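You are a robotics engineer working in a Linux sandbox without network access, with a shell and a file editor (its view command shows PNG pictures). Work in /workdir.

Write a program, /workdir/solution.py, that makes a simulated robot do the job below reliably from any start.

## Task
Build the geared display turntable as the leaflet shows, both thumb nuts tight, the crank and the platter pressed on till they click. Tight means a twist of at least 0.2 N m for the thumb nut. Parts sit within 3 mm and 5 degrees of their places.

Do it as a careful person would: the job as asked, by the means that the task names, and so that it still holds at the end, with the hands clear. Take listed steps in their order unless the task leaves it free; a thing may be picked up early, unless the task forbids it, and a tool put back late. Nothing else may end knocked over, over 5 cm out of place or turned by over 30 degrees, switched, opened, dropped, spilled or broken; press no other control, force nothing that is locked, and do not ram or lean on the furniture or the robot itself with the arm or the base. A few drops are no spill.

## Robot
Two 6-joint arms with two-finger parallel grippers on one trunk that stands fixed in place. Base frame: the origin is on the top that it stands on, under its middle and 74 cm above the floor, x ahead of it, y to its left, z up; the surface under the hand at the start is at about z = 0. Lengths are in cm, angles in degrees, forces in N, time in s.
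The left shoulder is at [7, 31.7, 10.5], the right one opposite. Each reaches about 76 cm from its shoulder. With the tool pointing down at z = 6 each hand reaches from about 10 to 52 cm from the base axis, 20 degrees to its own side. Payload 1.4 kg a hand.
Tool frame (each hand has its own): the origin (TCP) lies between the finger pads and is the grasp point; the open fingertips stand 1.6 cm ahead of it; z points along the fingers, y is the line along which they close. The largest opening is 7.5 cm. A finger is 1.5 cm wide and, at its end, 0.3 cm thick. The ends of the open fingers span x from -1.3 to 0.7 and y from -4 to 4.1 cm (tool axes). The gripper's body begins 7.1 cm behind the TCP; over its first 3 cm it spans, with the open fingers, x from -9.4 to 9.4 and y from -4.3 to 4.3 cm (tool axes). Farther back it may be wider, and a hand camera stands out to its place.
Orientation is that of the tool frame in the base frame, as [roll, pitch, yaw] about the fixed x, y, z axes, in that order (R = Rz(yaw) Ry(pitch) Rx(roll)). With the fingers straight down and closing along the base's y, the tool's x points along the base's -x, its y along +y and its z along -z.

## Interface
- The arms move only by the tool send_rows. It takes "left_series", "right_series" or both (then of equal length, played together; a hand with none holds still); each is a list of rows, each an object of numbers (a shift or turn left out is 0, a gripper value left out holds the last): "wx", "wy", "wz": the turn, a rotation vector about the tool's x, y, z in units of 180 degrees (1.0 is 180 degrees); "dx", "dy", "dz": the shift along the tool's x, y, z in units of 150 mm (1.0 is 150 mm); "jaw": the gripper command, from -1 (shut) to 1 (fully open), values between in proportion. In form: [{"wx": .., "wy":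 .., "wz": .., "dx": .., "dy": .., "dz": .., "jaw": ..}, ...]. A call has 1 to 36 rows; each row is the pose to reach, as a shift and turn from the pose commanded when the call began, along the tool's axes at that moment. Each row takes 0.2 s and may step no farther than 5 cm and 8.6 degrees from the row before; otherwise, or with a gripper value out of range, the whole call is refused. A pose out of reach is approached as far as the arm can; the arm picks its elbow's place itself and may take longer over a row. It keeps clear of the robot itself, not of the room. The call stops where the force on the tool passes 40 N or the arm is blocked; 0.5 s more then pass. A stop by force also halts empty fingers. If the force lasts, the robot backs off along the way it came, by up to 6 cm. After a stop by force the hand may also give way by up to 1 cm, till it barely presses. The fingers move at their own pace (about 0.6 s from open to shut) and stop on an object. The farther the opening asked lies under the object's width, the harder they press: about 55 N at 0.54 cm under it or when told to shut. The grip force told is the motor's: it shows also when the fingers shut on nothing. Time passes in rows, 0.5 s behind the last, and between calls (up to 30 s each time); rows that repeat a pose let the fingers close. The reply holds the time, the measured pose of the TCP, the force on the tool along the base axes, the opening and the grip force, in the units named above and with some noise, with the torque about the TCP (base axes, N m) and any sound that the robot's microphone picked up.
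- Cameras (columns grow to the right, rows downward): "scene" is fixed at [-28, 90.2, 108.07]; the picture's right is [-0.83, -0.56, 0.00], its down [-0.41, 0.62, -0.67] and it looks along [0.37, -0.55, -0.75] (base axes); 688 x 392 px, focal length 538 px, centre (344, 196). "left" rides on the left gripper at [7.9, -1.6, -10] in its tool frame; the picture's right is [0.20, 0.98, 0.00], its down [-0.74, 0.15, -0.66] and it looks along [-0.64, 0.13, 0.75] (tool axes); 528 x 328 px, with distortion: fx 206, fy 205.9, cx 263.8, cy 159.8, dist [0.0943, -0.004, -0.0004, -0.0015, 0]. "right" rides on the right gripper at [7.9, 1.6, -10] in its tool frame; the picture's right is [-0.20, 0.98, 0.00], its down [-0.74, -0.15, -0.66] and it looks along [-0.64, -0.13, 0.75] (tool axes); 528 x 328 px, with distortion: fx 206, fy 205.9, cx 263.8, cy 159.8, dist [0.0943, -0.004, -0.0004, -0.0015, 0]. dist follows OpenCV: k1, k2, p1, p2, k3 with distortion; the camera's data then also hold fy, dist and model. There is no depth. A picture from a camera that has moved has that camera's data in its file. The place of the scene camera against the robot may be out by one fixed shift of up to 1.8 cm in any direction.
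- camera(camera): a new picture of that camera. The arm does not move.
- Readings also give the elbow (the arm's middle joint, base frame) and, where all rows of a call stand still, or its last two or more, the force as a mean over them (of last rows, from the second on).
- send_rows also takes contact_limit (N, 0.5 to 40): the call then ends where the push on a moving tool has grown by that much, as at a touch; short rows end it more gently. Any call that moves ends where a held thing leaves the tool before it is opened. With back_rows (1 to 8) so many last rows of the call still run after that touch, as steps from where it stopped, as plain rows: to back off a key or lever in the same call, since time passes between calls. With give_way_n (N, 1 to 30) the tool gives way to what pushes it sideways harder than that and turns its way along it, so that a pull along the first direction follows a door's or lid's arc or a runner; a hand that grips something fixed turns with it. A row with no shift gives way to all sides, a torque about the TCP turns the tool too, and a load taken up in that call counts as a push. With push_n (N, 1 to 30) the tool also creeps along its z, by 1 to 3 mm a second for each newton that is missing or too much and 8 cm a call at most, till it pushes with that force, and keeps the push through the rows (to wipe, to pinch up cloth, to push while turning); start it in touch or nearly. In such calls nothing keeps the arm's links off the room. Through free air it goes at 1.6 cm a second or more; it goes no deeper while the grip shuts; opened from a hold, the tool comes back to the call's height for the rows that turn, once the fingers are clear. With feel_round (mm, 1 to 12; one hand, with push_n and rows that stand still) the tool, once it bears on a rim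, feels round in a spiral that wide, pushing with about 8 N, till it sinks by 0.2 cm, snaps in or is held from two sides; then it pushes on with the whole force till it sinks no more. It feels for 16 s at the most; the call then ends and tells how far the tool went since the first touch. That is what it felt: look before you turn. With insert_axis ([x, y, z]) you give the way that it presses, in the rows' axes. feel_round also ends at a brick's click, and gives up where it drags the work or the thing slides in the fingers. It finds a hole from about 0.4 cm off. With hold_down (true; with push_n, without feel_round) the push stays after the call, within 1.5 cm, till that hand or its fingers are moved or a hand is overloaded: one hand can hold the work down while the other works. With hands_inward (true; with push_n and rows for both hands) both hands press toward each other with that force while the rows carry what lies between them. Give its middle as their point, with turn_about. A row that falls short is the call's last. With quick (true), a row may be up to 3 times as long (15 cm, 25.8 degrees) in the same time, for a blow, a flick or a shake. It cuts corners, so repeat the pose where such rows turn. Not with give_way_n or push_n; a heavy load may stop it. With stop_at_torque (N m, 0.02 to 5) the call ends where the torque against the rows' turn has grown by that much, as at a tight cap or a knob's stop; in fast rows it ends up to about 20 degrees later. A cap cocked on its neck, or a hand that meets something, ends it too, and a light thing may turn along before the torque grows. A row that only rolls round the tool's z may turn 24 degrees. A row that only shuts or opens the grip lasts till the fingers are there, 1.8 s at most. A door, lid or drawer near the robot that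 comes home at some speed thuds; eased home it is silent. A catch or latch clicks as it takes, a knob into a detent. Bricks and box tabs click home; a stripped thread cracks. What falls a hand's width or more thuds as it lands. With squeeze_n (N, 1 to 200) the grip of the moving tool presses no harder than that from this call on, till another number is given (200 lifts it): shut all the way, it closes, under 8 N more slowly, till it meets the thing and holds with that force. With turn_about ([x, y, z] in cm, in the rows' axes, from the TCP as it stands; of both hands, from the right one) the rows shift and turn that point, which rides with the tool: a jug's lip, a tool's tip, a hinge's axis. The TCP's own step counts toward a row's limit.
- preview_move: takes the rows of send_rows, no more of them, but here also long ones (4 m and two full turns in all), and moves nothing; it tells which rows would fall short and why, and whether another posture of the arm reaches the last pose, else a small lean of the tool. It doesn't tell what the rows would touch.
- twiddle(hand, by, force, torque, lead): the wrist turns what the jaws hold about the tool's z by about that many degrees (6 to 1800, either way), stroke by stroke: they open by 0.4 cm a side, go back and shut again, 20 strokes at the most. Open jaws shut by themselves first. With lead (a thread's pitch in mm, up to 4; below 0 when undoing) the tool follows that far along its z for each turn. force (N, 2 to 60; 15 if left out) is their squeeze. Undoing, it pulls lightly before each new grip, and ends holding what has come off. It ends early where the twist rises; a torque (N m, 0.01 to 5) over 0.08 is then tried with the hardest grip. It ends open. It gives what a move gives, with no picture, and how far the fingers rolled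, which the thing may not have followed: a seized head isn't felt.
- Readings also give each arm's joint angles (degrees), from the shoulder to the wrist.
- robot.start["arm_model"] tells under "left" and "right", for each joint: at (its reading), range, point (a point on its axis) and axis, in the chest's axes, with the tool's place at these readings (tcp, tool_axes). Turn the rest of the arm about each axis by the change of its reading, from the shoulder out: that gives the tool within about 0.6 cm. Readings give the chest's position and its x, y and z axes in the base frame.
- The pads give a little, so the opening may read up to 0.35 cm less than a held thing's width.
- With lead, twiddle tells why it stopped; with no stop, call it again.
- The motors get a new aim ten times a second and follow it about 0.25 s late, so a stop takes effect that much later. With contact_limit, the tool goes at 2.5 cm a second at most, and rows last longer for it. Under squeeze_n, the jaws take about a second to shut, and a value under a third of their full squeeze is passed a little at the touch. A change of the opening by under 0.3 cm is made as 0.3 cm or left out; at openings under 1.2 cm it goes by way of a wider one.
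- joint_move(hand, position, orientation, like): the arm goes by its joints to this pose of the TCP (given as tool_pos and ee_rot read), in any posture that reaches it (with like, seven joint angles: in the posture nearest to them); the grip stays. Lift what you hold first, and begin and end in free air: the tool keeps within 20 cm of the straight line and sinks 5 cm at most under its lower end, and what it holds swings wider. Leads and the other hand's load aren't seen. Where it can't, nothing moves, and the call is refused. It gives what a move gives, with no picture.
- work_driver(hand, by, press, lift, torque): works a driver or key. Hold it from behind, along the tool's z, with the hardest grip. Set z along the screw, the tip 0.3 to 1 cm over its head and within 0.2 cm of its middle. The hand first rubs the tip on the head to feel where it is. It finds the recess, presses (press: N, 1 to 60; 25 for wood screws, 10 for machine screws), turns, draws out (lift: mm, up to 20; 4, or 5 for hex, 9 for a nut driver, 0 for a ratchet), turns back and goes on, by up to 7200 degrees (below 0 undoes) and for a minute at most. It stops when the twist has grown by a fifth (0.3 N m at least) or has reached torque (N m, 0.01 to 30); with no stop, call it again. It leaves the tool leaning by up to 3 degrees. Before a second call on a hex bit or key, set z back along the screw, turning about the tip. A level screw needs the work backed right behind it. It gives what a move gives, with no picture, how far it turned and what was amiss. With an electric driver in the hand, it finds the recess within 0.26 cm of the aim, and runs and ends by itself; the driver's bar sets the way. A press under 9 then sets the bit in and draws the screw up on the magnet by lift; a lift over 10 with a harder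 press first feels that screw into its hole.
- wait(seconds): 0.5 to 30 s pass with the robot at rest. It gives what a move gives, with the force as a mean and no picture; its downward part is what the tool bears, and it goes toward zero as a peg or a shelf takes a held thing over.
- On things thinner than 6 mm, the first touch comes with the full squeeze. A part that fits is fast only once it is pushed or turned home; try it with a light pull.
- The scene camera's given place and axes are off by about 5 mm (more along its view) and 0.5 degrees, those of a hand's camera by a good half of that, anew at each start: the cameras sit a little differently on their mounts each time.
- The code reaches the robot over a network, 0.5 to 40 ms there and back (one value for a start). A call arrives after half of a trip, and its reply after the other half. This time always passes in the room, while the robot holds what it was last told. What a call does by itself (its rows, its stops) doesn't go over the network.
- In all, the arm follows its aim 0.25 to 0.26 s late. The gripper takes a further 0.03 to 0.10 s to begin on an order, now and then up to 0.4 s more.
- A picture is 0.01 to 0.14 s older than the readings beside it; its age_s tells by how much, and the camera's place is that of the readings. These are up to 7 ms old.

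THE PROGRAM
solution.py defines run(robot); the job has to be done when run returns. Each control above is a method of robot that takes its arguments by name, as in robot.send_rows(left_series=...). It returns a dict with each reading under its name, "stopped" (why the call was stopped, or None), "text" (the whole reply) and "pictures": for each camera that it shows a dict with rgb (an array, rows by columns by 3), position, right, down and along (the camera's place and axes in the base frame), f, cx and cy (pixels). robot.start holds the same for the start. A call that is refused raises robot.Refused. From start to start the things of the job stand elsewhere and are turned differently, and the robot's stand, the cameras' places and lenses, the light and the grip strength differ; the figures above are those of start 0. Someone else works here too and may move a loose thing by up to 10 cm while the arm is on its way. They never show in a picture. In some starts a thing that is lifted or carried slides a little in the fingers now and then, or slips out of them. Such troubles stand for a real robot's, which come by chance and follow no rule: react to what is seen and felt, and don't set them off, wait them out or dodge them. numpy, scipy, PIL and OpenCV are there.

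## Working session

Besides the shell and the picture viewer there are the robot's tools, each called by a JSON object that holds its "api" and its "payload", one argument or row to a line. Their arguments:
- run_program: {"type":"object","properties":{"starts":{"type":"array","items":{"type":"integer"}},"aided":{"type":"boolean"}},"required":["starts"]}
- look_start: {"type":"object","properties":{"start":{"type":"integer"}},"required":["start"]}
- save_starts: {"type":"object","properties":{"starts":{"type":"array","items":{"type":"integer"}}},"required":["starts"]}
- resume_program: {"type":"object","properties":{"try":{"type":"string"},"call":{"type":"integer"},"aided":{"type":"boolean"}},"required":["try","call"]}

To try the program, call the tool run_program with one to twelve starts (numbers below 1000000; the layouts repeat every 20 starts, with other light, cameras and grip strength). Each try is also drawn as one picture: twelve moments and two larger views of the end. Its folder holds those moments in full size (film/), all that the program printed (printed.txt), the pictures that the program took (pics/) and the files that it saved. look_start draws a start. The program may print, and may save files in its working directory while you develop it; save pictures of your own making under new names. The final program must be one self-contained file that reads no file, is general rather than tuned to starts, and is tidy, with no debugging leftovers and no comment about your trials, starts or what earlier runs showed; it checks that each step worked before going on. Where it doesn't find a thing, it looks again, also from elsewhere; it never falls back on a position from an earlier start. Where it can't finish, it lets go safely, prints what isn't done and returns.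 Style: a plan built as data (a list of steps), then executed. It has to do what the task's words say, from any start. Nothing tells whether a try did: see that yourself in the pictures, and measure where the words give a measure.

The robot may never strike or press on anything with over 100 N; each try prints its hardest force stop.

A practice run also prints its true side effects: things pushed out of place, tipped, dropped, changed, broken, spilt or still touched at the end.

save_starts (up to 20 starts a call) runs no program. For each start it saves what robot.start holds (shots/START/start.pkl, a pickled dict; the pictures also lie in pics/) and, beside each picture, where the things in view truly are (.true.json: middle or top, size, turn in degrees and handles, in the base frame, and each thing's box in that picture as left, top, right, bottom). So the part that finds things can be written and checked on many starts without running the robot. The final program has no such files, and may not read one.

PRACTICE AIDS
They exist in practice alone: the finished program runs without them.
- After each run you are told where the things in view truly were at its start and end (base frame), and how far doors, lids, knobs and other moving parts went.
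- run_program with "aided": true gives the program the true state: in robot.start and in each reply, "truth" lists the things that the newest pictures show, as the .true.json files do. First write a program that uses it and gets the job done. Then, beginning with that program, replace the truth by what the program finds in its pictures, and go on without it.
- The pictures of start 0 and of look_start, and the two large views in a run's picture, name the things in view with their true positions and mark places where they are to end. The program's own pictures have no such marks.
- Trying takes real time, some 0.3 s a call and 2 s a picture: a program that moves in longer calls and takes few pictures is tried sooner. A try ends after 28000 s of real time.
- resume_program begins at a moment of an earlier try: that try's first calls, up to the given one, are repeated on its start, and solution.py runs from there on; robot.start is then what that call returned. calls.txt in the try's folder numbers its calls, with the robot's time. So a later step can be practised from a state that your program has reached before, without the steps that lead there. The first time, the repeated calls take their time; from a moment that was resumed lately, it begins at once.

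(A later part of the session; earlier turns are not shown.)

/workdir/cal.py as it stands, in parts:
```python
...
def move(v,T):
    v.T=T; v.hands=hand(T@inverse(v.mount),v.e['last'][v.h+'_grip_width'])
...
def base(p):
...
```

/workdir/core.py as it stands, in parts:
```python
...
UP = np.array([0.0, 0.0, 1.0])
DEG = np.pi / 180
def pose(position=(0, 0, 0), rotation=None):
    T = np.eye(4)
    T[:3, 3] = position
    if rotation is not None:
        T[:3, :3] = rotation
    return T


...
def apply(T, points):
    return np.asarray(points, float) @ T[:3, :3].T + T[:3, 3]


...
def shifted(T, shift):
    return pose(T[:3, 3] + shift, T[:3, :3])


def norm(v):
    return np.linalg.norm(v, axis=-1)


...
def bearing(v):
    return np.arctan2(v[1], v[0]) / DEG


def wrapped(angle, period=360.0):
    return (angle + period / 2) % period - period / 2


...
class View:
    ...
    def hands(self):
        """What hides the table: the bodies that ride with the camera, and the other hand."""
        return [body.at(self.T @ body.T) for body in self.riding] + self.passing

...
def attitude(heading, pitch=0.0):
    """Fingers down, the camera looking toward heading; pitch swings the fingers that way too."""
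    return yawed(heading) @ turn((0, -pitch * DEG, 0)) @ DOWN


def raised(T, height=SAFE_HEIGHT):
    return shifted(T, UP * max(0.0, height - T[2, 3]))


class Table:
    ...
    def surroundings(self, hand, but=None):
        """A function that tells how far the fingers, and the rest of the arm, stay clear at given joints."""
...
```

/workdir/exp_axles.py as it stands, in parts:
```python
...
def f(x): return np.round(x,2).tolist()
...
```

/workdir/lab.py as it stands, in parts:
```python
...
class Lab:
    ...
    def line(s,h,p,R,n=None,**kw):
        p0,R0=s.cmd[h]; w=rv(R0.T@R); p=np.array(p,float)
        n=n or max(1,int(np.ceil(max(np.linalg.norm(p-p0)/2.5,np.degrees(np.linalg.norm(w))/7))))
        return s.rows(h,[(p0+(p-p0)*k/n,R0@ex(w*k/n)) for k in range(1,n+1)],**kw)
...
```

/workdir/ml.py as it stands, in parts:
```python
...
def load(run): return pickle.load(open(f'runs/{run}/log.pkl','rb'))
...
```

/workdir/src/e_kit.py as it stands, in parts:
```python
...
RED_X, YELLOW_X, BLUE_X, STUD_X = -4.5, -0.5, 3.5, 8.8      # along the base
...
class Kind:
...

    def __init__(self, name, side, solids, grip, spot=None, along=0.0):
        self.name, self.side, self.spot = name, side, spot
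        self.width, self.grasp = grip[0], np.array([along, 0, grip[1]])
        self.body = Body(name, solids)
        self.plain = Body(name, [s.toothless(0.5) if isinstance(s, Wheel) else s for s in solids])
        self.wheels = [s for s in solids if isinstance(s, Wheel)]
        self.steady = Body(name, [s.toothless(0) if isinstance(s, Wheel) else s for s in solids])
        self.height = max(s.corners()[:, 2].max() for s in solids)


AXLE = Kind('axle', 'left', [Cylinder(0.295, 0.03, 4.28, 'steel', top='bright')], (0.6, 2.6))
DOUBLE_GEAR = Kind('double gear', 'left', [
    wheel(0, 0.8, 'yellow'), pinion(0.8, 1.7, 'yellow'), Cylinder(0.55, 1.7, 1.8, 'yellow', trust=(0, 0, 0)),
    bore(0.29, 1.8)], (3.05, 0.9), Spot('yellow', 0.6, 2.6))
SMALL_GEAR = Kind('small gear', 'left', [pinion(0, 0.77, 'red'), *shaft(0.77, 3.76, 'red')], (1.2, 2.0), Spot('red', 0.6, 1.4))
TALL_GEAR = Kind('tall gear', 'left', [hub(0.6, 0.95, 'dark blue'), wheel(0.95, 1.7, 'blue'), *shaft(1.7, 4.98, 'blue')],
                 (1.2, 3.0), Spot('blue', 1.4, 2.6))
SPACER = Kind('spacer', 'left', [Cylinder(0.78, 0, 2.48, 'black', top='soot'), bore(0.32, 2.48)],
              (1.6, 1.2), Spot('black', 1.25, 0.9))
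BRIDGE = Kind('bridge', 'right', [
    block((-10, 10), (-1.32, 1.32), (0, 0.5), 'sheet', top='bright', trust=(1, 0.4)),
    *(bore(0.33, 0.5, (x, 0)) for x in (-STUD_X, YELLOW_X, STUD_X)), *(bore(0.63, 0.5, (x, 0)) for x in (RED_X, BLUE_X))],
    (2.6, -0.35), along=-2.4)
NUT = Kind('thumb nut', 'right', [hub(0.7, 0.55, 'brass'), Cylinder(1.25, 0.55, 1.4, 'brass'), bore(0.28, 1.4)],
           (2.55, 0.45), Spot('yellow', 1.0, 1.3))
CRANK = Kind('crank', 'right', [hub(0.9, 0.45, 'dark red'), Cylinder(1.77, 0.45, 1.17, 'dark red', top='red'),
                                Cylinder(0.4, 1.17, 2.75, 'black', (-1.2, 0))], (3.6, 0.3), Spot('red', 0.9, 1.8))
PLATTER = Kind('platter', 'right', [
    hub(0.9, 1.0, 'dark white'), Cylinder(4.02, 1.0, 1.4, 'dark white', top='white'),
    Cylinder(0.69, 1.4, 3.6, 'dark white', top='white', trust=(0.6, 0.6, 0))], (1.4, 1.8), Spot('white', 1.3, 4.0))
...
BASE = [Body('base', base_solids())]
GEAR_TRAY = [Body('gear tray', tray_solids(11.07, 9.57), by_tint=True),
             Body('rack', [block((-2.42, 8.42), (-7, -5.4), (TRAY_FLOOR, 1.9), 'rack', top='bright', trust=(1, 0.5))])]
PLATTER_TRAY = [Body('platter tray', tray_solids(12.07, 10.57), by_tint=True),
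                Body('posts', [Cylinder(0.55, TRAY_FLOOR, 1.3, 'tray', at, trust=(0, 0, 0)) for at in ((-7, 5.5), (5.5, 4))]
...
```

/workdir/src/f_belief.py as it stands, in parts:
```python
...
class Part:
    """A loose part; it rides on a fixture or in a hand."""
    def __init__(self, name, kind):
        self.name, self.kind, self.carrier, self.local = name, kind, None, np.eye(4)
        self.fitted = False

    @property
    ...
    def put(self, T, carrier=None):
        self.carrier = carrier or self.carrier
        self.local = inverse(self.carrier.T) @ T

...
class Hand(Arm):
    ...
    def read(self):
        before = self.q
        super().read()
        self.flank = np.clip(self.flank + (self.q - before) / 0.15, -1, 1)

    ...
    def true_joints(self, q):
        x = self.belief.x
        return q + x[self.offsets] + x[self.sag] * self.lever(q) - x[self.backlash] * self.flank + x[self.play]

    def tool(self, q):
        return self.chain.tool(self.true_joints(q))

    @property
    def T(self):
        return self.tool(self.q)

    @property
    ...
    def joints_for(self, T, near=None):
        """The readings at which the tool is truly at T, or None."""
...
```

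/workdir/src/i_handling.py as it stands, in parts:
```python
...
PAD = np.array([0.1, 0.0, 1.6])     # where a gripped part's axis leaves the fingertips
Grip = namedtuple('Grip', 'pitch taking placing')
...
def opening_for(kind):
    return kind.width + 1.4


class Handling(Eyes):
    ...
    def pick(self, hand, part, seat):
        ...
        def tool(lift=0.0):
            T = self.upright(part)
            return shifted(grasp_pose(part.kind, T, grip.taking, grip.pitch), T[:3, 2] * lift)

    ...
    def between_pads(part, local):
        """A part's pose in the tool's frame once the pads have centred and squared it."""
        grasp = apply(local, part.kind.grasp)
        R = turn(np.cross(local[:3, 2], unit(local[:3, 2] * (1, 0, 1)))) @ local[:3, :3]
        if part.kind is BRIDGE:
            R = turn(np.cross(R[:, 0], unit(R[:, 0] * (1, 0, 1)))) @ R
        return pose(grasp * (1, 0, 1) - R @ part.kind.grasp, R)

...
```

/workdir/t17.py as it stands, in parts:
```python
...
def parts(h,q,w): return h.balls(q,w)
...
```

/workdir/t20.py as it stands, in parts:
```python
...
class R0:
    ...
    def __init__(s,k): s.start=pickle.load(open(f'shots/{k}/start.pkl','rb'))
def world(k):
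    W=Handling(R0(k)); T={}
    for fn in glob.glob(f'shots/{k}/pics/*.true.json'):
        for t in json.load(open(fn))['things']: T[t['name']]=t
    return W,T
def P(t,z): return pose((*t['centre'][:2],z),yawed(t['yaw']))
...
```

```bash
cd /workdir; cat src/i_handling.py; cat dev.py; cat t20.py; cat tl.py ml.py
```

```text
# ---------------------------------------------------------------- picking and placing

PAD = np.array([0.1, 0.0, 1.6])     # where a gripped part's axis leaves the fingertips
Grip = namedtuple('Grip', 'pitch taking placing')


def grasp_pose(kind, T, heading, pitch):
    """The tool's pose on a part that stands at T."""
    R = attitude(heading - bearing(T[:3, 0]), pitch)
    return T @ pose(kind.grasp + UP * 0.5 * abs(np.sin(pitch * DEG)) - R @ PAD, R)


def levelled(T):
    return pose(T[:3, 3], yawed(bearing(T[:3, 0])))


def opening_for(kind):
    return kind.width + 1.4


class Handling(Eyes):
    """Takes parts from the trays and brings them onto their seats."""

    def best_heading(self, hand, part, T, pitch, spare=0):
        """How good the best grip on a part at T is at this pitch, and its heading."""
        clearance, outward = self.surroundings(hand, but=part), bearing(T[:3, 3] - hand.shoulder)
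        headings = bearing(T[:3, 0]) + np.array([0, 180]) if part.kind is BRIDGE else outward + np.arange(-105, 106, 15)
        best = (-np.inf, outward)
        for heading in sorted(headings, key=lambda h: abs(wrapped(h - outward))):
            bonus = -abs(wrapped(heading - outward)) / 150
            if best[0] > 6 + bonus:
                break
            tool = grasp_pose(part.kind, T, heading, pitch)
            low = hand.joints_for(tool)
            high = None if low is None else hand.joints_for(raised(tool), low)
            if high is None:
                continue
            room = min(hand.chain.room(low), hand.chain.room(high), hand.chain.range[5, 1] - abs(low[5]) - spare)
            fingers, rest = clearance(low, opening_for(part.kind))
            rest = min(rest, clearance(high, opening_for(part.kind))[1])
            if room > 1 and fingers > 0.05 and rest > 0.4:
                best = max(best, (min(fingers, 0.5) * 5 + min(rest, 1.5) + min(room, 12) / 6 + bonus, heading))
        return best

    def plan_grip(self, hand, part, seat):
        """The pitch and headings that serve both to take the part and to seat it."""
        spare, options = 15 * bool(part.kind.wheels), []
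        for pitch in (0, 10, 20, 30, -10, 40):
            if part.kind is BRIDGE:
                options += self.bridge_grips(hand, part, seat, pitch)
            else:
                taking = self.best_heading(hand, part, self.upright(part), pitch)
                placing = self.best_heading(hand, part, seat, pitch, spare)
                options.append((taking[0] + placing[0] - abs(pitch) / 12, Grip(pitch, taking[1], placing[1])))
            if max(options)[0] > 10.5 - abs(pitch) / 12:
                break
        worth, grip = max(options)
        if not np.isfinite(worth):
            raise Trouble('no grip serves for the %s' % part.name)
        return grip

    def upright(self, part):
        return part.T if lean(part.T) > 2.5 else levelled(part.T)

    def refit_standing(self, hand, part, spread, thorough):
        """Looks at a standing part from the hand; tells whether it is where it was thought to be."""
        view = self.look(hand, part.carrier)
        T = part.T
        root = spread_of((spread, spread, 0.12), (2.5, 2.5, 2.5 if part.kind.wheels or part.kind is BRIDGE else 0.5))
        if part.kind is AXLE:
            root = spread_of((spread / 2, spread / 2, 0.1), (1, 1, 0.5))
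        fit = self.fit_part(part, [view], T, root, thorough)
        part.fit = fit
        if fit.share < 0.5 or fit.found < 14:
            return False
        part.put(hand.T @ hand.mount @ inverse(view.T) @ fit.T)
        return True

    def pick(self, hand, part, seat):
        grip, opening = self.plan_grip(hand, part, seat), opening_for(part.kind)

        def tool(lift=0.0):
            T = self.upright(part)
            return shifted(grasp_pose(part.kind, T, grip.taking, grip.pitch), T[:3, 2] * lift)

        above = part.kind.height - part.kind.grasp[2] + 1.2
        self.go(hand, tool(above + 2.5), opening=opening + 2)
        if not self.refit_standing(hand, part, 0.4, True):
            raise Trouble('the %s is not where it was' % part.name)
        self.move(hand, self.line(hand, tool(above), 1.0), opening=opening)
        self.refit_standing(hand, part, 0.15, False)
        self.move(hand, self.line(hand, tool(), 0.6))
        self.refit_standing(hand, part, 0.1, False)
        hand.settle(hand.joints_for(tool(), hand.q), TIPS, across=0.06, height=0.08)
        local = inverse(hand.T) @ part.T
        hand.send([hand.aim] * 3, opening=0)
        if not -0.6 < hand.width - part.kind.width < 0.3:
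            raise Trouble('the fingers missed the %s' % part.name)
        up = part.T[:3, 2]
        part.carrier, part.local = hand, self.between_pads(part, local)
        self.move(hand, self.line(hand, shifted(hand.T, up * 1.8), 0.3), learn=False, rest=0)
        return grip

    @staticmethod
    def between_pads(part, local):
        """A part's pose in the tool's frame once the pads have centred and squared it."""
        grasp = apply(local, part.kind.grasp)
        R = turn(np.cross(local[:3, 2], unit(local[:3, 2] * (1, 0, 1)))) @ local[:3, :3]
        if part.kind is BRIDGE:
            R = turn(np.cross(R[:, 0], unit(R[:, 0] * (1, 0, 1)))) @ R
        return pose(grasp * (1, 0, 1) - R @ part.kind.grasp, R)

    def post(self, watcher, part, target, busy):
        """Takes the free hand to where its camera best complements the working one; returns its way there."""
        worker = self.other(watcher)
        busy = worker.shell(*busy)
        clearance, around = self.surroundings(watcher), self.standing()
        own = target - (worker.T @ worker.mount)[:3, 3]

        def blur(sight, share=1.0):
            known = 1e-6 * np.eye(3)
            for way, weight in ((own, 2.0), (sight, share)):
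                sideways = unit(np.cross(way, UP))
                upward = np.cross(sideways, unit(way))
                known = known + weight / (way @ way) * (np.outer(sideways, sideways) + 0.12 * np.outer(upward, upward))
            return (np.diag(np.linalg.inv(known)) @ (1, 1, 0.1)) ** 0.5

        outward, options = bearing(target - watcher.shoulder), []
        for swing, pitch, distance, across in itertools.product(range(-75, 76, 25), (5, 20, 35, 50), (18, 22, 26, 31), (-0.7, 0, 0.7)):
            T = self.viewpoint(watcher, target, outward + swing, pitch, distance, (across, -0.25))
            if T[2, 3] > 6 and apart(np.c_[apply(T, HAND_BALLS[:, :3]), HAND_BALLS[:, 3]], busy[0]) > 2:
                options.append((blur(target - (T @ watcher.mount)[:3, 3]) * (1 + abs(swing) / 600), T))
        view, chosen, least = self.with_hands(copy.copy(watcher.lens), watcher), None, np.inf
        view.passing = [body for body in view.passing if body.name != part.name]
        for hope, T in sorted(options, key=lambda o: o[0]):
            if hope > least:
                break
            q = watcher.joints_for(T)
            if q is None or watcher.chain.room(q) < 3 or min(clearance(q, watcher.width)) < 2 or watcher.keeps_off(q, busy) < 0.5:
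                continue
            view.T = T @ watcher.mount
            edges = apply(part.T, part.body().outline(view.eye)[0])
            plate = apply(self.base.T, self.base.shapes[0].outline(view.eye)[0])
            share = view.shows(edges[::3]).mean() * view.shows(np.array([target]), around).mean()
            value = blur(target - view.eye, share ** 2 * min(1, view.shows(plate[::5]).mean() / 0.7) ** 2 + 1e-3)
            if value < least:
                try:
                    way = sum(self.route(watcher, T), [])
                except Trouble:
                    continue
                if all(watcher.keeps_off(q, busy) > 0 for q in way):
                    chosen, least = way, value
        if chosen:
            back = chosen[-2::-1] + [watcher.q]
            self.move(watcher, chosen)
            return back
        return None

    def stereo(self, hands):
        views = [view for view in [self.look(hand, self.base) for hand in hands] if view.anchor]
        if not views:
            raise Trouble('the base is not where it was')
        for view in views:
            view.T = self.base.T @ view.relative
            self.with_hands(view, view.hand)
        return views

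    def refit_held(self, hand, part, views, sure):
        """Finds how the part lies in the fingers, and returns its pose over the base."""
        tool = views[-1].T @ inverse(hand.mount) if views[-1].hand is hand else hand.T
        T = tool @ self.between_pads(part, part.local)
        axes = np.c_[np.cross(tool[:3, 1], T[:3, 2]), tool[:3, 1], T[:3, 2]]
        lever = T[:3, 3] - apply(tool, (0, 0, 1))
        spin = 0.5 if part.kind is BRIDGE else 2.0
        for loose in (False, True)[not sure:]:
            root = spread_of((0.2, 0.04, 0.3), (0.6, 3, spin), axes, lever) if loose else \
                spread_of((0.05, 0.03, 0.06), (0.5, 0.7, spin / 2), axes, lever)
            fit = self.fit_part(part, views, T, root, thorough=loose)
            if fit.share > 0.6:
                break
        part.fit = fit
        if fit.share < 0.4 or fit.found < 14:
            raise Trouble('the %s is not seen in the fingers' % part.name)
        part.local = inverse(tool) @ fit.T
        return fit.T

    def meshed(self, part, T):
        """T turned the least that lets the part's teeth pass between those of its neighbour."""
        for other in self.parts:
            if other.fitted and other.kind is DOUBLE_GEAR and part.kind.wheels:
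                own = part.kind.wheels[0]
                mate = next(w for w in other.kind.wheels if w.pitch != own.pitch)
                toward = bearing(other.T[:3, 3] - T[:3, 3]) * DEG
                places = [(angle - bearing(U[:3, 0]) * DEG - w.first) / w.pitch
                          for angle, U, w in ((toward, T, own), (toward + np.pi, other.T, mate))]
                return T @ pose(rotation=turn(UP * wrapped(sum(places) - 0.5, 1.0) * own.pitch))
        return T

    def seated_pose(self, part, T, seat, height):
        """Where the held part, now at T, should be when its underside is at this height over the seat's axis."""
        goal = self.base.T @ seat
        goal = shifted(goal, goal[:3, 2] * (height - goal[2, 3]))
        if part.kind is BRIDGE:
            return goal
        return self.meshed(part, pose(goal[:3, 3], turn(np.cross(T[:3, 2], goal[:3, 2])) @ T[:3, :3]))

    def hover(self, hand, part, T, seat, entry, height, across):
        """Brings the part, last seen at T, to that height on the arc that leads through its entry."""
        point = part.local[:3, 3]
        goal = hand.joints_for(self.seated_pose(part, T, seat, entry) @ inverse(T) @ hand.T, hand.q)
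        if goal is None:
            raise Trouble('the %s cannot be brought to its place' % part.name)
        goal[SHOULDER] += height / hand.chain.jacobian(goal, point)[1][2, SHOULDER]
        way = gap(hand.tool(goal), hand.T)
        if norm(way[:3]) > 0.4 or norm(way[3:]) > 2 * DEG:
            self.move(hand, self.line(hand, hand.tool(goal), 0.5))
        spin = 0.15 if part.kind is BRIDGE else 0.8 if part.kind.wheels else 4.0
        before = hand.q
        hand.settle(goal, point, across, spin=spin)
        return norm(way[:3]) < 0.4 and before is hand.q

    def line_up(self, hand, hands, part, seat, entry):
        """Brings the held part just over its entry, watching it with both cameras."""
        for across in (0.03, 0.04, 0.05, 0.07):
            T = self.refit_held(hand, part, self.stereo(hands), True)
            if self.hover(hand, part, T, seat, entry, 0.35, across):
                break

    def sink(self, hand, part, height, force):
        """Lowers the held part straight down to a height; tells whether it got there."""
        goal = shifted(hand.T, UP * (height - part.T[2, 3]))
        if part.T[2, 3] - height > 0.3:
            self.move(hand, self.line(hand, shifted(goal, UP * 0.15), 0.2), learn=False)
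        return hand.bear_down(part.local[:3, 3], part.T[2, 3] - height, force)
import pickle, os, time
class Recorder:
    """Wraps the robot: keeps every reply, and lets the program note things."""
    def __init__(s,robot): s.__dict__.update(r=robot,start=robot.start,Refused=robot.Refused,n=0,truth=[],f=open('calls.pkl','wb')); pickle.dump(robot.start,s.f); note(s,robot.start)
    def __getattr__(s,name):
        fn=getattr(s.r,name)
        def call(**kw):
            r=fn(**kw); s.n+=1; pickle.dump((name,kw,r),s.f); s.f.flush(); note(s,r); return r
        return call
def read(run):
    f=open(f'/workdir/runs/{run}/calls.pkl','rb'); out=[]
    while True:
        try: out.append(pickle.load(f))
        except (EOFError,pickle.UnpicklingError): return out[0],out[1:]
class Done(BaseException): pass
class Replay:
    class Refused(Exception): pass
    def __init__(s,run,n=0): s.start,s.calls=read(run); s.n=n; s.truth=[]; note(s,s.start)
    def __getattr__(s,name):
        def call(**kw):
            if s.n>=len(s.calls): raise Done()
            nm,k,r=s.calls[s.n]
            if nm!=name: raise Done(f'call {s.n}: {nm} recorded, {name} asked')
            s.n+=1; note(s,r); return r
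        return call
import numpy as np
np.set_printoptions(precision=2, suppress=True, linewidth=200)
NAMES={'base':'turntable base','crank':'hand crank'}
def truths(W):
    R=W.link.robot; return R.truth
def terr(W,name,T,mid):
    import core
    c=core.apply(T,mid); L=[t for t in W.link.robot.truth if t['name']==NAMES.get(name,name)]
    if not L: return None
    t=min(L,key=lambda t:np.linalg.norm(c-t['centre']))
    return np.r_[c-t['centre'],core.wrapped(core.bearing(T[:3,0])-t['yaw']),core.lean(T),t['tilt']]
def note(R,r):
    new=r.get('truth') or []
    R.truth=[t for t in getattr(R,'truth',[]) if not any(n['name']==t['name'] and (np.linalg.norm(np.subtract(n['centre'],t['centre']))<1.2 or t['name'] not in('axle','spacer','thumb nut')) for n in new)]+new
def _names():
    import core
    named={id(v):('core',k) for k,v in vars(core).items() if isinstance(v,(core.Kind,core.Body)) or k in('BASE','GEAR_TRAY','PLATTER_TRAY')}
    return named
def save(W,path):
    named=_names(); robot=W.link.robot
    class P(pickle.Pickler):
        def persistent_id(s,o): return ('robot',) if o is robot else named.get(id(o))
    with open(path,'wb') as f: P(f).dump((W,robot.n,robot.truth))
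def restore(path,robot):
    import core
    class U(pickle.Unpickler):
        def persistent_load(s,k): return robot if k[0]=='robot' else getattr(core,k[1])
    W,n,truth=U(open(path,'rb')).load(); robot.truth=truth; robot.base_n=n; return W
def berr(W,part,T=None):
    """error of a part against the base, by the truth"""
    import core
    R=W.link.robot; b=[t for t in R.truth if t['name']=='turntable base'][0]; B=core.pose((*b['centre'][:2],0),core.yawed(b['yaw']))
    return terr(W,part.kind.name,B@core.inverse(W.base.T)@(part.T if T is None else T),(0,0,part.kind.height/2))
from tl import *
import dev,json,glob
class R0:
    Refused=Exception
    def __init__(s,k): s.start=pickle.load(open(f'shots/{k}/start.pkl','rb'))
def world(k):
    W=Handling(R0(k)); T={}
    for fn in glob.glob(f'shots/{k}/pics/*.true.json'):
        for t in json.load(open(fn))['things']: T[t['name']]=t
    return W,T
def P(t,z): return pose((*t['centre'][:2],z),yawed(t['yaw']))
if __name__=='__main__':
  for k in range(20):
    W,T=world(k)
    if 'bridge' not in T: print(k,'nobridge'); continue
    A,B=P(T['bridge'],1.4),P(T['turntable base'],4.2); res=[]
    for side,h in W.hands.items():
        for rel in(0,180):
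            best=(-99,)
            for along in(-2.4,0,2.4):
                for pitch in(-5,0,10,20,30,40):
                    room=99
                    for U in(A,B):
                        tool=grasp_pose(BRIDGE,U@pose((along+2.4,0,0)),bearing(U[:3,0])+rel,pitch)
                        for V in(tool,raised(tool)):
                            q=h.joints_for(V); room=min(room,-99 if q is None else h.chain.room(q))
                    best=max(best,(min(round(room),8)-abs(pitch)/20-abs(along)/10,round(room),along,pitch))
            if best[0]>-12: res.append((side[0],rel,*best[1:]))
    print(k,T['bridge']['centre'][:2],T['turntable base']['yaw'],res)
import os
os.environ["OPENBLAS_NUM_THREADS"]="1"
import pickle, numpy as np, cv2, time
from core import *
from ml import *
cv2.setNumThreads(1)
np.set_printoptions(precision=2, suppress=True, linewidth=200)
def toolT(last,h): return pose(last[h+'_tool_pos'],Rotation.from_euler('xyz',last[h+'_ee_rot'],degrees=True).as_matrix())
def draw(view,bodies,around=(),scale=3,crop=None,match=True,gamma=1.0):
    H,W=view.rgb.shape[:2]
    E=[Edges(view,b,list(around)+list(bodies)+view.hands) for b in bodies]
    E=[e for e in E if len(e)]
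    if crop=='auto':
        if E:
            p=np.vstack([e.lines()[0] for e in E]); lo=np.maximum(p.min(0)-12,0).astype(int); hi=np.minimum(p.max(0)+12,[W,H]).astype(int)
            crop=(lo[0],lo[1],hi[0],hi[1])
        else: crop=None
    x0,y0,x1,y1=crop or (0,0,W,H)
    x0=max(x0,0);y0=max(y0,0)
    a=(255*(view.rgb[y0:y1,x0:x1].clip(0,255)/255)**gamma).astype(np.uint8)
    im=cv2.resize(a,None,fx=scale,fy=scale,interpolation=cv2.INTER_CUBIC)
    for e in E:
        p,n,o,s=e.match(0.8)
        for pp,oo,ss in zip(p,o,s):
            q=((pp-[x0,y0]+.5)*scale-.5)*16
            good=ss>0.25 and abs(oo)<1
            cv2.circle(im,tuple(q.astype(int).tolist()),14 if scale>2 else 10,(0,255,0) if good or not match else (255,0,255),-1,cv2.LINE_AA,4)
    return im
import pickle, numpy as np
from PIL import Image, ImageDraw
def load(run): return pickle.load(open(f'runs/{run}/log.pkl','rb'))
def pics(D,tag=None):
    return [e for e in D['log'] if e['r'].get('pictures') and (tag is None or e['tag']==tag)]
def sheet(arrs,out='/workdir/v/a.png',cols=4,scale=1.0,labels=None):
    ims=[Image.fromarray(a).resize((int(a.shape[1]*scale),int(a.shape[0]*scale)),Image.BICUBIC) for a in arrs]
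    w=max(i.width for i in ims);h=max(i.height for i in ims)
    W=Image.new('RGB',(w*cols,h*((len(ims)+cols-1)//cols)))
    for i,im in enumerate(ims):
        ImageDraw.Draw(im).text((3,3),str(i if labels is None else labels[i]),fill=(0,255,0))
        W.paste(im,(w*(i%cols),h*(i//cols)))
    W.save(out)
```

View /workdir/start0/pics/000_scene.png

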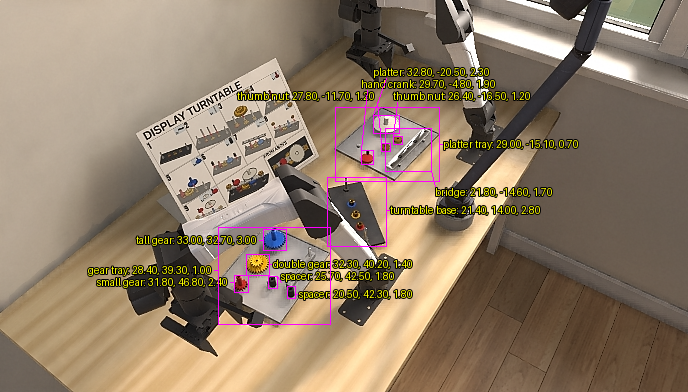

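```bash
cd /workdir; ls runs; ls runs/016_start27 runs/016_start27/film; tail -30 runs/016_start27/printed.txt; python t20.py; ls v | head -30
```

```text
002_start1
003_start1
004_start1
005_start1
005_start3
006_start2
007_start20
008_start22
008_start24
008_start25
008_start29
008_start30
008_start35
008_start37
009_start23
010_start23
011_start26
011_start27
011_start28
011_start31
012_start27
013_start32
014_start27
015_start27
016_start27
runs/016_start27:
calls.pkl
calls.txt
film
film.png
pics
printed.txt
solution.py
state0.pkl
state1.pkl
state2.pkl
state3.pkl
state4.pkl
state5.pkl
state6.pkl
state7.pkl
state8.pkl

runs/016_start27/film:
00_0s.png
01_28s.png
02_58s.png
03_108s.png
04_148s.png
05_194s.png
06_248s.png
07_305s.png
08_391s.png
09_539s.png
10_665s.png
11_788s.png
tall gear 5 351 [10.0, -17.34, -51.62] 1.05 [0.71, 0.0, 4.64]
  held 366 2 0.66/168 [3.39, 0.09, 7.49] 0.36 [0.7, 0.05, 4.62]
  held 373 2 0.66/169 [3.39, -0.17, 6.25] 1.86 [0.7, 0.04, 4.63]
  held 387 2 0.64/161 [3.53, -0.09, 5.71] 0.96 [0.69, 0.05, 4.63]
  held 393 2 0.65/165 [3.53, -0.08, 5.7] 0.97 [0.69, 0.04, 4.63]
  in True 396
  held 398 2 0.65/160 [3.54, 0.07, 4.79] 0.64 [0.68, 0.05, 4.64]
  sunk True
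  held 402 2 0.68/156 [3.54, 0.02, 2.34] 0.53 [0.66, 0.04, 4.65]
  final [3.57, -0.01, 2.32] 0.31 0.7
spacer 6 408 [10.0, -9.92, -71.53] 1.48 [0.35, 0.0, 2.83]
  held 423 2 0.70/74 [-8.79, 0.08, 8.03] 1.91 [0.34, 0.03, 2.82]
  held 432 2 0.65/68 [-8.88, -0.1, 6.65] 1.98 [0.34, 0.03, 2.8]
  held 441 2 0.68/70 [-8.9, -0.02, 6.0] 0.97 [0.33, 0.02, 2.8]
  held 445 2 0.67/70 [-8.86, -0.03, 6.0] 0.95 [0.33, 0.02, 2.81]
  in True 449
  held 451 2 0.69/69 [-8.82, 0.07, 5.16] 0.62 [0.33, 0.02, 2.8]
  sunk True
  held 457 2 0.53/44 [-8.86, -0.02, 1.75] 0.54 [0.29, 0.03, 2.85]
  final [-8.83, -0.01, 1.71] 0.66 0.69
spacer 7 463 [10.0, 19.36, -57.78] 1.44 [0.31, 0.0, 2.88]
  held 480 2 0.77/64 [8.93, 0.09, 8.49] 3.81 [0.35, 0.03, 2.78]
  held 484 2 0.73/61 [8.82, -0.18, 6.55] 1.92 [0.35, 0.02, 2.78]
  held 490 2 0.70/58 [8.79, -0.05, 5.93] 0.77 [0.35, 0.0, 2.77]
  in True 493
  held 495 2 0.68/55 [8.77, 0.06, 5.13] 0.82 [0.34, 0.0, 2.78]
  sunk True
  held 500 2 0.55/34 [8.77, 0.01, 1.79] 0.64 [0.31, 0.0, 2.77]
  final [8.76, 0.0, 1.78] 1.1 0.6
506 cpu 163
0 [21.8, -14.6] -41.0 [('l', 0, 14, 0, 20), ('r', 0, -4, 2.4, -5), ('r', 180, 10, 0, 40)]
1 [21.6, -28.8] 18.0 [('l', 0, 5, -2.4, 40), ('r', 0, 5, 0, 0)]
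2 [22.3, -22.5] 161.0 [('r', 0, 2, -2.4, -5), ('r', 180, 2, -2.4, 20)]
3 [22.3, -22.5] -90.0 [('l', 0, 13, 0, 30), ('r', 180, 10, 0, 10)]
4 [20.6, -31.4] -174.0 [('r', 180, 4, 0, 0)]
5 [22.6, -33.0] 175.0 [('r', 0, 8, 2.4, 0), ('r', 180, 6, 0, -5)]
6 [22.2, -15.0] -9.0 [('l', 0, 12, 0, 20), ('r', 180, -10, 0, -5)]
7 [22.3, -22.5] 40.0 [('l', 0, -1, 0, 30), ('r', 0, 4, -2.4, 0)]
8 [19.6, -24.5] 172.0 [('r', 0, 4, -2.4, -5), ('r', 180, 11, -2.4, 20)]
9 [17.3, -22.5] 74.0 [('r', 0, 1, -2.4, 0)]
10 [21.8, -11.2] 2.0 [('l', 0, 19, 0, 20), ('r', 180, -1, -2.4, -5)]
11 [22.3, -22.5] 175.0 [('r', 0, 6, 2.4, -5), ('r', 180, 9, 0, 10)]
12 [22.1, -21.8] 0.0 [('l', 0, 17, 0, 30), ('r', 0, 6, -2.4, -5), ('r', 180, 8, -2.4, 0)]
13 [22.0, -20.5] 160.0 [('r', 0, 6, 0, -5), ('r', 180, 8, 0, 20)]
14 [22.3, -22.5] 170.0 [('r', 0, 6, 0, -5), ('r', 180, 9, 0, 20)]
15 [17.4, -21.2] 21.0 [('l', 0, 12, 0, 30), ('r', 0, -2, 0, 0), ('r', 180, -7, -2.4, -5)]
16 [22.3, -22.5] 177.0 [('r', 0, 7, 0, -5), ('r', 180, 10, 0, 10)]
17 [21.7, -22.5] -106.0 [('l', 0, 20, -2.4, 30), ('r', 180, 9, 0, 10)]
18 [22.6, -29.7] 10.0 [('l', 0, 13, -2.4, 40), ('r', 0, 8, 2.4, 10), ('r', 180, -1, -2.4, -5)]
19 [21.4, -20.1] -28.0 [('l', 0, 19, 0, 30), ('r', 0, 2, 2.4, -5), ('r', 180, 5, 2.4, -5)]
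a.png
b.png
base_views.pkl
base_views2.pkl
base_views3.pkl
base_views4.pkl
finger.pkl
guard.pkl
s0.png
scenes0.png
scenes1.png
tray_views.pkl
tray_views2.pkl
tray_views3.pkl
```

```bash
cd /workdir; mkdir -p old; cp -r src old/src_016; mv t[0-9].py t1[0-35789].py ba.py cal.py kit0.py lab.py mont.py exp_axles.py old/ 2>/dev/null
python - <<'E'
import re
p='src/i_handling.py'; s=open(p).read()
a=s.index("Grip = namedtuple"); b=s.index("def levelled")
s=s[:a]+'''Grip = namedtuple('Grip', 'hand point pitch taking placing')


def grasp_pose(point, T, heading, pitch):
    """The tool's pose with its fingertips at a point of a part that stands at T."""
    R = attitude(heading - bearing(T[:3, 0]), pitch)
    return T @ pose(point + UP * 0.5 * abs(np.sin(pitch * DEG)) - R @ PAD, R)


'''+s[b:]
a=s.index("    def best_heading"); b=s.index("    def upright")
s=s[:a]+'''    def ease(self, hand, part, tool, clearance, spare=0):
        """How well the hand can work at this pose and rise from it: 6 at best, -inf if it cannot."""
        low = hand.joints_for(tool)
        high = None if low is None else hand.joints_for(raised(tool), low)
        if high is None:
            return -np.inf
        room = min(hand.room(low), hand.room(high), hand.chain.range[5, 1] - abs(low[5]) - spare)
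        if room < 1:
            return -np.inf
        fingers, rest = clearance(low, opening_for(part.kind))
        rest = min(rest, clearance(high, opening_for(part.kind))[1])
        if fingers < 0.05 or rest < 0.4:
            return -np.inf
        return min(fingers, 0.5) * 5 + min(rest, 1.5) + min(room, 12) / 6 - max(0, 4 - room)

    def best_heading(self, hand, part, T, point, pitch, choices, spare=0):
        """The worth of the best of some (heading, cost) for a grip on a part at T, and that heading."""
        clearance, best = self.surroundings(hand, but=part), (-np.inf, 0.0)
        for heading, cost in sorted(choices, key=lambda choice: choice[1]):
            if best[0] > 6 - cost:
                break
            best = max(best, (self.ease(hand, part, grasp_pose(point, T, heading, pitch), clearance, spare) - cost, heading))
        return best

    def round_grip(self, hand, part, start, seat, pitch):
        def around(T):
            return [(bearing(T[:3, 3] - hand.shoulder) + swing, abs(swing) / 150) for swing in range(-105, 106, 15)]

        point = part.kind.grasp
        placing = self.best_heading(hand, part, seat, point, pitch, around(seat), 15 * bool(part.kind.wheels))
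        taking = self.best_heading(hand, part, start, point, pitch, around(start)) if np.isfinite(placing[0]) else placing
        return taking[0] + placing[0], Grip(hand, point, pitch, taking[1], placing[1])

    def bridge_grip(self, hand, part, start, seat, pitch):
        """The bridge is gripped across; the fingers may come a little askew and square it as they shut."""
        options = []
        for way, point in itertools.product((0, 180), BRIDGE_GRASPS):
            placing = self.best_heading(hand, part, seat, point, pitch, [(bearing(seat[:3, 0]) + way, 0)])
            skews = [(bearing(start[:3, 0]) + way + skew, abs(skew) / 6) for skew in range(-12, 13, 4)]
            taking = self.best_heading(hand, part, start, point, pitch, skews) if np.isfinite(placing[0]) else placing
            options.append((taking[0] + placing[0], Grip(hand, point, pitch, taking[1], placing[1])))
        return max(options, key=lambda option: option[0])

    def plan_grip(self, part, start, seat, pitches=(0, 10, 20, 30, -10, 40)):
        """The best grip that serves both to take the part at start and to seat it, and its worth."""
        choose = self.bridge_grip if part.kind is BRIDGE else self.round_grip
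        best = (-np.inf, None)
        for pitch in pitches:
            if best[0] > 10.5 - abs(pitch) / 12:
                break
            for hand in self.hands.values():
                worth, grip = choose(hand, part, start, seat, pitch)
                best = max(best, (worth - abs(pitch) / 12, grip), key=lambda option: option[0])
        return best

'''+s[b:]
s=s.replace('''    def pick(self, hand, part, seat):
        grip, opening = self.plan_grip(hand, part, seat), opening_for(part.kind)
''','''    def pick(self, part, grip):
        hand, opening = grip.hand, opening_for(part.kind)
''').replace("grasp_pose(part.kind, T, grip.taking, grip.pitch)","grasp_pose(grip.point, T, grip.taking, grip.pitch)").replace("part.kind.height - part.kind.grasp[2] + 1.2","part.kind.height - grip.point[2] + 1.2")
s=s.replace('''        part.carrier, part.local = hand, self.between_pads(part, local)
        self.move(hand, self.line(hand, shifted(hand.T, up * 1.8), 0.3), learn=False, rest=0)
        return grip
''','''        part.carrier, part.grip = hand, grip
        part.local = self.between_pads(part, local)
        self.move(hand, self.line(hand, shifted(hand.T, up * 1.8), 0.3), learn=False, rest=0)
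''').replace("grasp = apply(local, part.kind.grasp)","grasp = apply(local, part.grip.point)").replace("R @ part.kind.grasp, R)","R @ part.grip.point, R)")
open(p,'w').write(s)
p='src/e_kit.py'; s=open(p).read()
s=s.replace("def __init__(self, name, side, solids, grip, spot=None, along=0.0):","def __init__(self, name, side, solids, grip, spot=None):").replace("np.array([along, 0, grip[1]])","UP * grip[1]").replace("    (2.6, -0.35), along=-2.4)\n","    (2.6, -0.15))\nBRIDGE_GRASPS = np.array([(-2.4, 0, -0.3), (0, 0, -0.1), (2.4, 0, -0.1)])\n")
open(p,'w').write(s)
p='src/f_belief.py'; s=open(p).read()
s=s.replace('''    def tool(self, q):
        return self.chain.tool(self.true_joints(q))
''','''    def tool(self, q):
        return self.chain.tool(self.true_joints(q))

    def room(self, q):
        """Degrees left to the nearest joint limit, as read or in truth."""
        return min(self.chain.room(q), self.chain.room(self.true_joints(q)))
''').replace("        self.fitted = False\n","        self.fitted, self.grip = False, None\n")
open(p,'w').write(s)
E
python build.py; cat > t21.py <<'E'
from t20 import *
def setup(k):
    W,T=world(k)
    def setf(f,t): W.belief.x[f.state]=(*t['centre'][:2],t['yaw']); f.known=True
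    setf(W.base,T['turntable base']); setf(W.trays['left'],T['gear tray']); setf(W.trays['right'],T['platter tray'])
    L=[]
    for fn in glob.glob(f'shots/{k}/pics/*.true.json'):
        for t in json.load(open(fn))['things']:
            if not any(u['name']==t['name'] and np.linalg.norm(np.subtract(u['centre'],t['centre']))<.5 for u in L): L.append(t)
    for t in L:
        for nm,kind in(('bridge',BRIDGE),('thumb nut',NUT),('hand crank',CRANK),('platter',PLATTER)):
            if t['name']==nm:
                p=Part(nm+str(len(W.parts)),kind); p.put(P(t,1.4 if kind is BRIDGE else t['centre'][2]-kind.height/2),W.trays['right']); W.parts.append(p)
    for kind,x,z in[(AXLE,RED_X,1),(AXLE,YELLOW_X,1),(AXLE,BLUE_X,1),(DOUBLE_GEAR,YELLOW_X,2.25),(SMALL_GEAR,RED_X,2.3),(TALL_GEAR,BLUE_X,2.3),(SPACER,-STUD_X,1.7),(SPACER,STUD_X,1.7)]:
        p=Part(kind.name+str(len(W.parts)),kind); p.carrier=W.base; p.local=pose((x,0,z)); p.fitted=True; W.parts.append(p)
    return W,T
if __name__=='__main__':
  for k in range(20):
    W,T=setup(k); out=[]
    for p in sorted(W.parts,key=lambda p:[BRIDGE,NUT,CRANK,PLATTER,p.kind].index(p.kind)):
        if p.fitted: continue
        seats={BRIDGE:[(0,4.2)],NUT:[(-8.8,4.7),(8.8,4.7)],CRANK:[(RED_X,5.2)],PLATTER:[(BLUE_X,6.2)]}[p.kind]
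        for x,z in seats:
            t=time.time(); w,g=W.plan_grip(p,p.T,W.base.T@pose((x,0,z)),*([(0,)] if p.kind is NUT else []))
            out.append(f"{p.kind.name[:3]} {w:.1f} "+('' if g is None or w<-99 else f"{g.hand.side[0]}{g.pitch}"+(f" a{g.point[0]} sk{wrapped(g.taking-bearing(p.T[:3,0]),180):.0f}" if p.kind is BRIDGE else '')))
        if p.kind is BRIDGE: p.carrier=W.base; p.local=pose((0,0,4.2))
    print(k,' | '.join(out))
E
time python t21.py
```

```text
0 bri 10.2 l20 a0.0 sk0 | thu -inf  | thu -inf  | thu -inf  | thu -inf  | cra 9.1 l10 | pla 10.3 r20
1 bri 10.0 r0 a-2.4 sk0 | thu 10.2 r0 | thu 6.6 r0 | thu 10.8 r0 | thu 7.2 r0 | cra 9.9 r0 | pla 10.2 r0
2 bri 8.0 r-10 a-2.4 sk0 | thu -inf  | thu 6.5 r0 | thu -inf  | thu 6.7 r0 | cra 9.5 r10 | pla 10.7 r10
3 bri 10.8 r10 a0.0 sk0 | thu -inf  | thu 10.4 r0 | thu -inf  | thu 10.4 r0 | cra 9.0 r10 | pla 10.0 r0
4 bri 10.0 r0 a-2.4 sk0 | thu 9.7 r0 | thu 10.9 r0 | thu 9.7 r0 | thu 10.9 r0 | cra 10.2 r10 | pla 10.9 r0
5 bri 10.7 r0 a0.0 sk0 | thu 9.9 r0 | thu 10.7 r0 | thu 9.6 r0 | thu 10.5 r0 | cra 10.1 r10 | pla 10.8 r0
6 bri 10.3 l20 a-2.4 sk0 | thu -inf  | thu -inf  | thu -inf  | thu -inf  | cra 9.4 r20 | pla 10.3 r20
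7 bri 9.6 r0 a-2.4 sk0 | thu 10.7 r0 | thu -inf  | thu 10.8 r0 | thu -inf  | cra 10.2 r10 | pla 11.0 r10
8 bri 9.4 r10 a-2.4 sk0 | thu -inf  | thu 9.6 r0 | thu -inf  | thu 9.8 r0 | cra 9.4 r10 | pla 9.8 r0
9 bri 4.7 r0 a-2.4 sk12 | thu 11.1 r0 | thu -inf  | thu 11.0 r0 | thu -inf  | cra 9.9 r0 | pla 9.7 r0
10 bri 10.2 l10 a-2.4 sk0 | thu 7.4 l0 | thu 7.3 l0 | thu -inf  | thu -inf  | cra 9.4 r20
11 bri 10.5 r10 a-2.4 sk0 | thu -inf  | thu 10.1 r0 | thu -inf  | thu 9.4 r0 | cra 10.0 r10 | pla 10.1 r0
12 bri 11.0 r0 a-2.4 sk0 | thu 10.6 r0 | thu 9.4 r0 | cra 10.2 r10 | pla 10.4 r0
13 bri 10.1 r10 a0.0 sk0 | thu -inf  | thu 9.5 r0 | thu -inf  | thu 9.6 r0 | cra 10.1 r10 | pla 9.9 r0
14 bri 9.8 r20 a-2.4 sk0 | thu -inf  | thu 9.4 r0 | thu -inf  | thu 9.5 r0 | cra 8.9 r10 | pla 11.0 r10
15 bri 9.3 l30 a0.0 sk0 | thu 10.1 r0 | thu -inf  | thu 9.9 r0 | thu -inf  | cra 10.0 r10 | pla 10.6 r10
16 bri 9.9 r0 a0.0 sk0 | thu 6.5 r0 | thu 10.3 r0 | cra 10.2 r10 | pla 10.3 r0
17 bri 10.6 r10 a0.0 sk0 | thu -inf  | thu 10.2 r0 | cra 9.1 r20 | pla 9.8 r0
18 bri 10.2 r0 a-2.4 sk0 | thu 10.4 r0 | thu 7.9 r0 | thu 10.0 r0 | thu 7.5 r0 | cra 10.0 r0 | pla 11.2 r10
19 bri 10.0 r0 a0.0 sk0 | thu 9.3 r0 | thu 8.3 r0 | thu 9.5 r0 | thu 8.6 r0 | cra 10.2 r10 | pla 9.8 r0
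real	2m19.032s
user	2m18.659s
sys	0m0.305s
```

```bash
cd /workdir; cat > t22.py <<'E'
from t21 import *
W,T=world(0); h=W.hands['right']
print(h.chain.range.T)
for z in(2.5,6.8,9,13.5):
  for head in (0,90):
    row=[]
    for d in range(36,54,2):
        q=h.joints_for(pose((*(h.shoulder[:2]+d*np.array([.6,.8])),z),attitude(53+head,0)))
        row.append((d,None if q is None else round(h.chain.room(q))))
    print(z,head,row)
print(q)
for k in range(20):
    W,T=world(k); B=P(T['turntable base'],0)
    print(k,[[round(norm(apply(B,(x,0,0))[:2]-h.shoulder[:2])) for h in W.hands.values()] for x in(-8.8,8.8)],[round(norm(np.array(T['thumb nut']['centre'][:2])-h.shoulder[:2])) for h in W.hands.values()])
E
python t22.py
```

```text
[[-148.  -88.    2.  -88.    2. -118.]
 [ 173.  118.  175.   88.  178.  118.]]
2.5 0 [(36, 26), (38, 24), (40, 20), (42, 16), (44, 11), (46, 3), (48, None), (50, None), (52, None)]
2.5 90 [(36, 31), (38, 29), (40, 27), (42, 24), (44, 21), (46, 17), (48, 12), (50, 4), (52, None)]
6.8 0 [(36, 17), (38, 15), (40, 11), (42, 7), (44, -1), (46, None), (48, None), (50, None), (52, None)]
6.8 90 [(36, 22), (38, 20), (40, 18), (42, 15), (44, 11), (46, 7), (48, 0), (50, None), (52, None)]
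9 0 [(36, 13), (38, 10), (40, 6), (42, 1), (44, -12), (46, None), (48, None), (50, None), (52, None)]
9 90 [(36, 17), (38, 15), (40, 13), (42, 10), (44, 6), (46, 1), (48, -9), (50, None), (52, None)]
13.5 0 [(36, 2), (38, -2), (40, -7), (42, None), (44, None), (46, None), (48, None), (50, None), (52, None)]
13.5 90 [(36, 7), (38, 5), (40, 2), (42, -2), (44, -7), (46, None), (48, None), (50, None), (52, None)]
None
0 [[13, 51], [31, 44]] [47, 28]
1 [[37, 27], [40, 41]] [59, 22]
2 [[37, 43], [22, 41]] [57, 22]
3 [[22, 47], [36, 31]] [52, 24]
4 [[51, 36], [44, 22]] [65, 24]
5 [[42, 36], [34, 28]] [58, 29]
6 [[18, 45], [32, 49]] [48, 28]
7 [[36, 29], [34, 45]] [55, 26]
8 [[41, 45], [28, 37]] [58, 23]
9 [[35, 27], [21, 44]] [52, 20]
10 [[18, 43], [29, 49]] [45, 31]
11 [[44, 43], [32, 34]] [50, 33]
12 [[33, 29], [41, 38]] [49, 26]
13 [[44, 42], [29, 37]] [56, 27]
14 [[40, 45], [27, 39]] [56, 26]
15 [[29, 33], [32, 46]] [54, 18]
16 [[40, 41], [30, 33]] [54, 25]
17 [[31, 49], [41, 33]] [51, 27]
18 [[34, 29], [40, 40]] [57, 32]
19 [[26, 39], [42, 40]] [53, 25]
```

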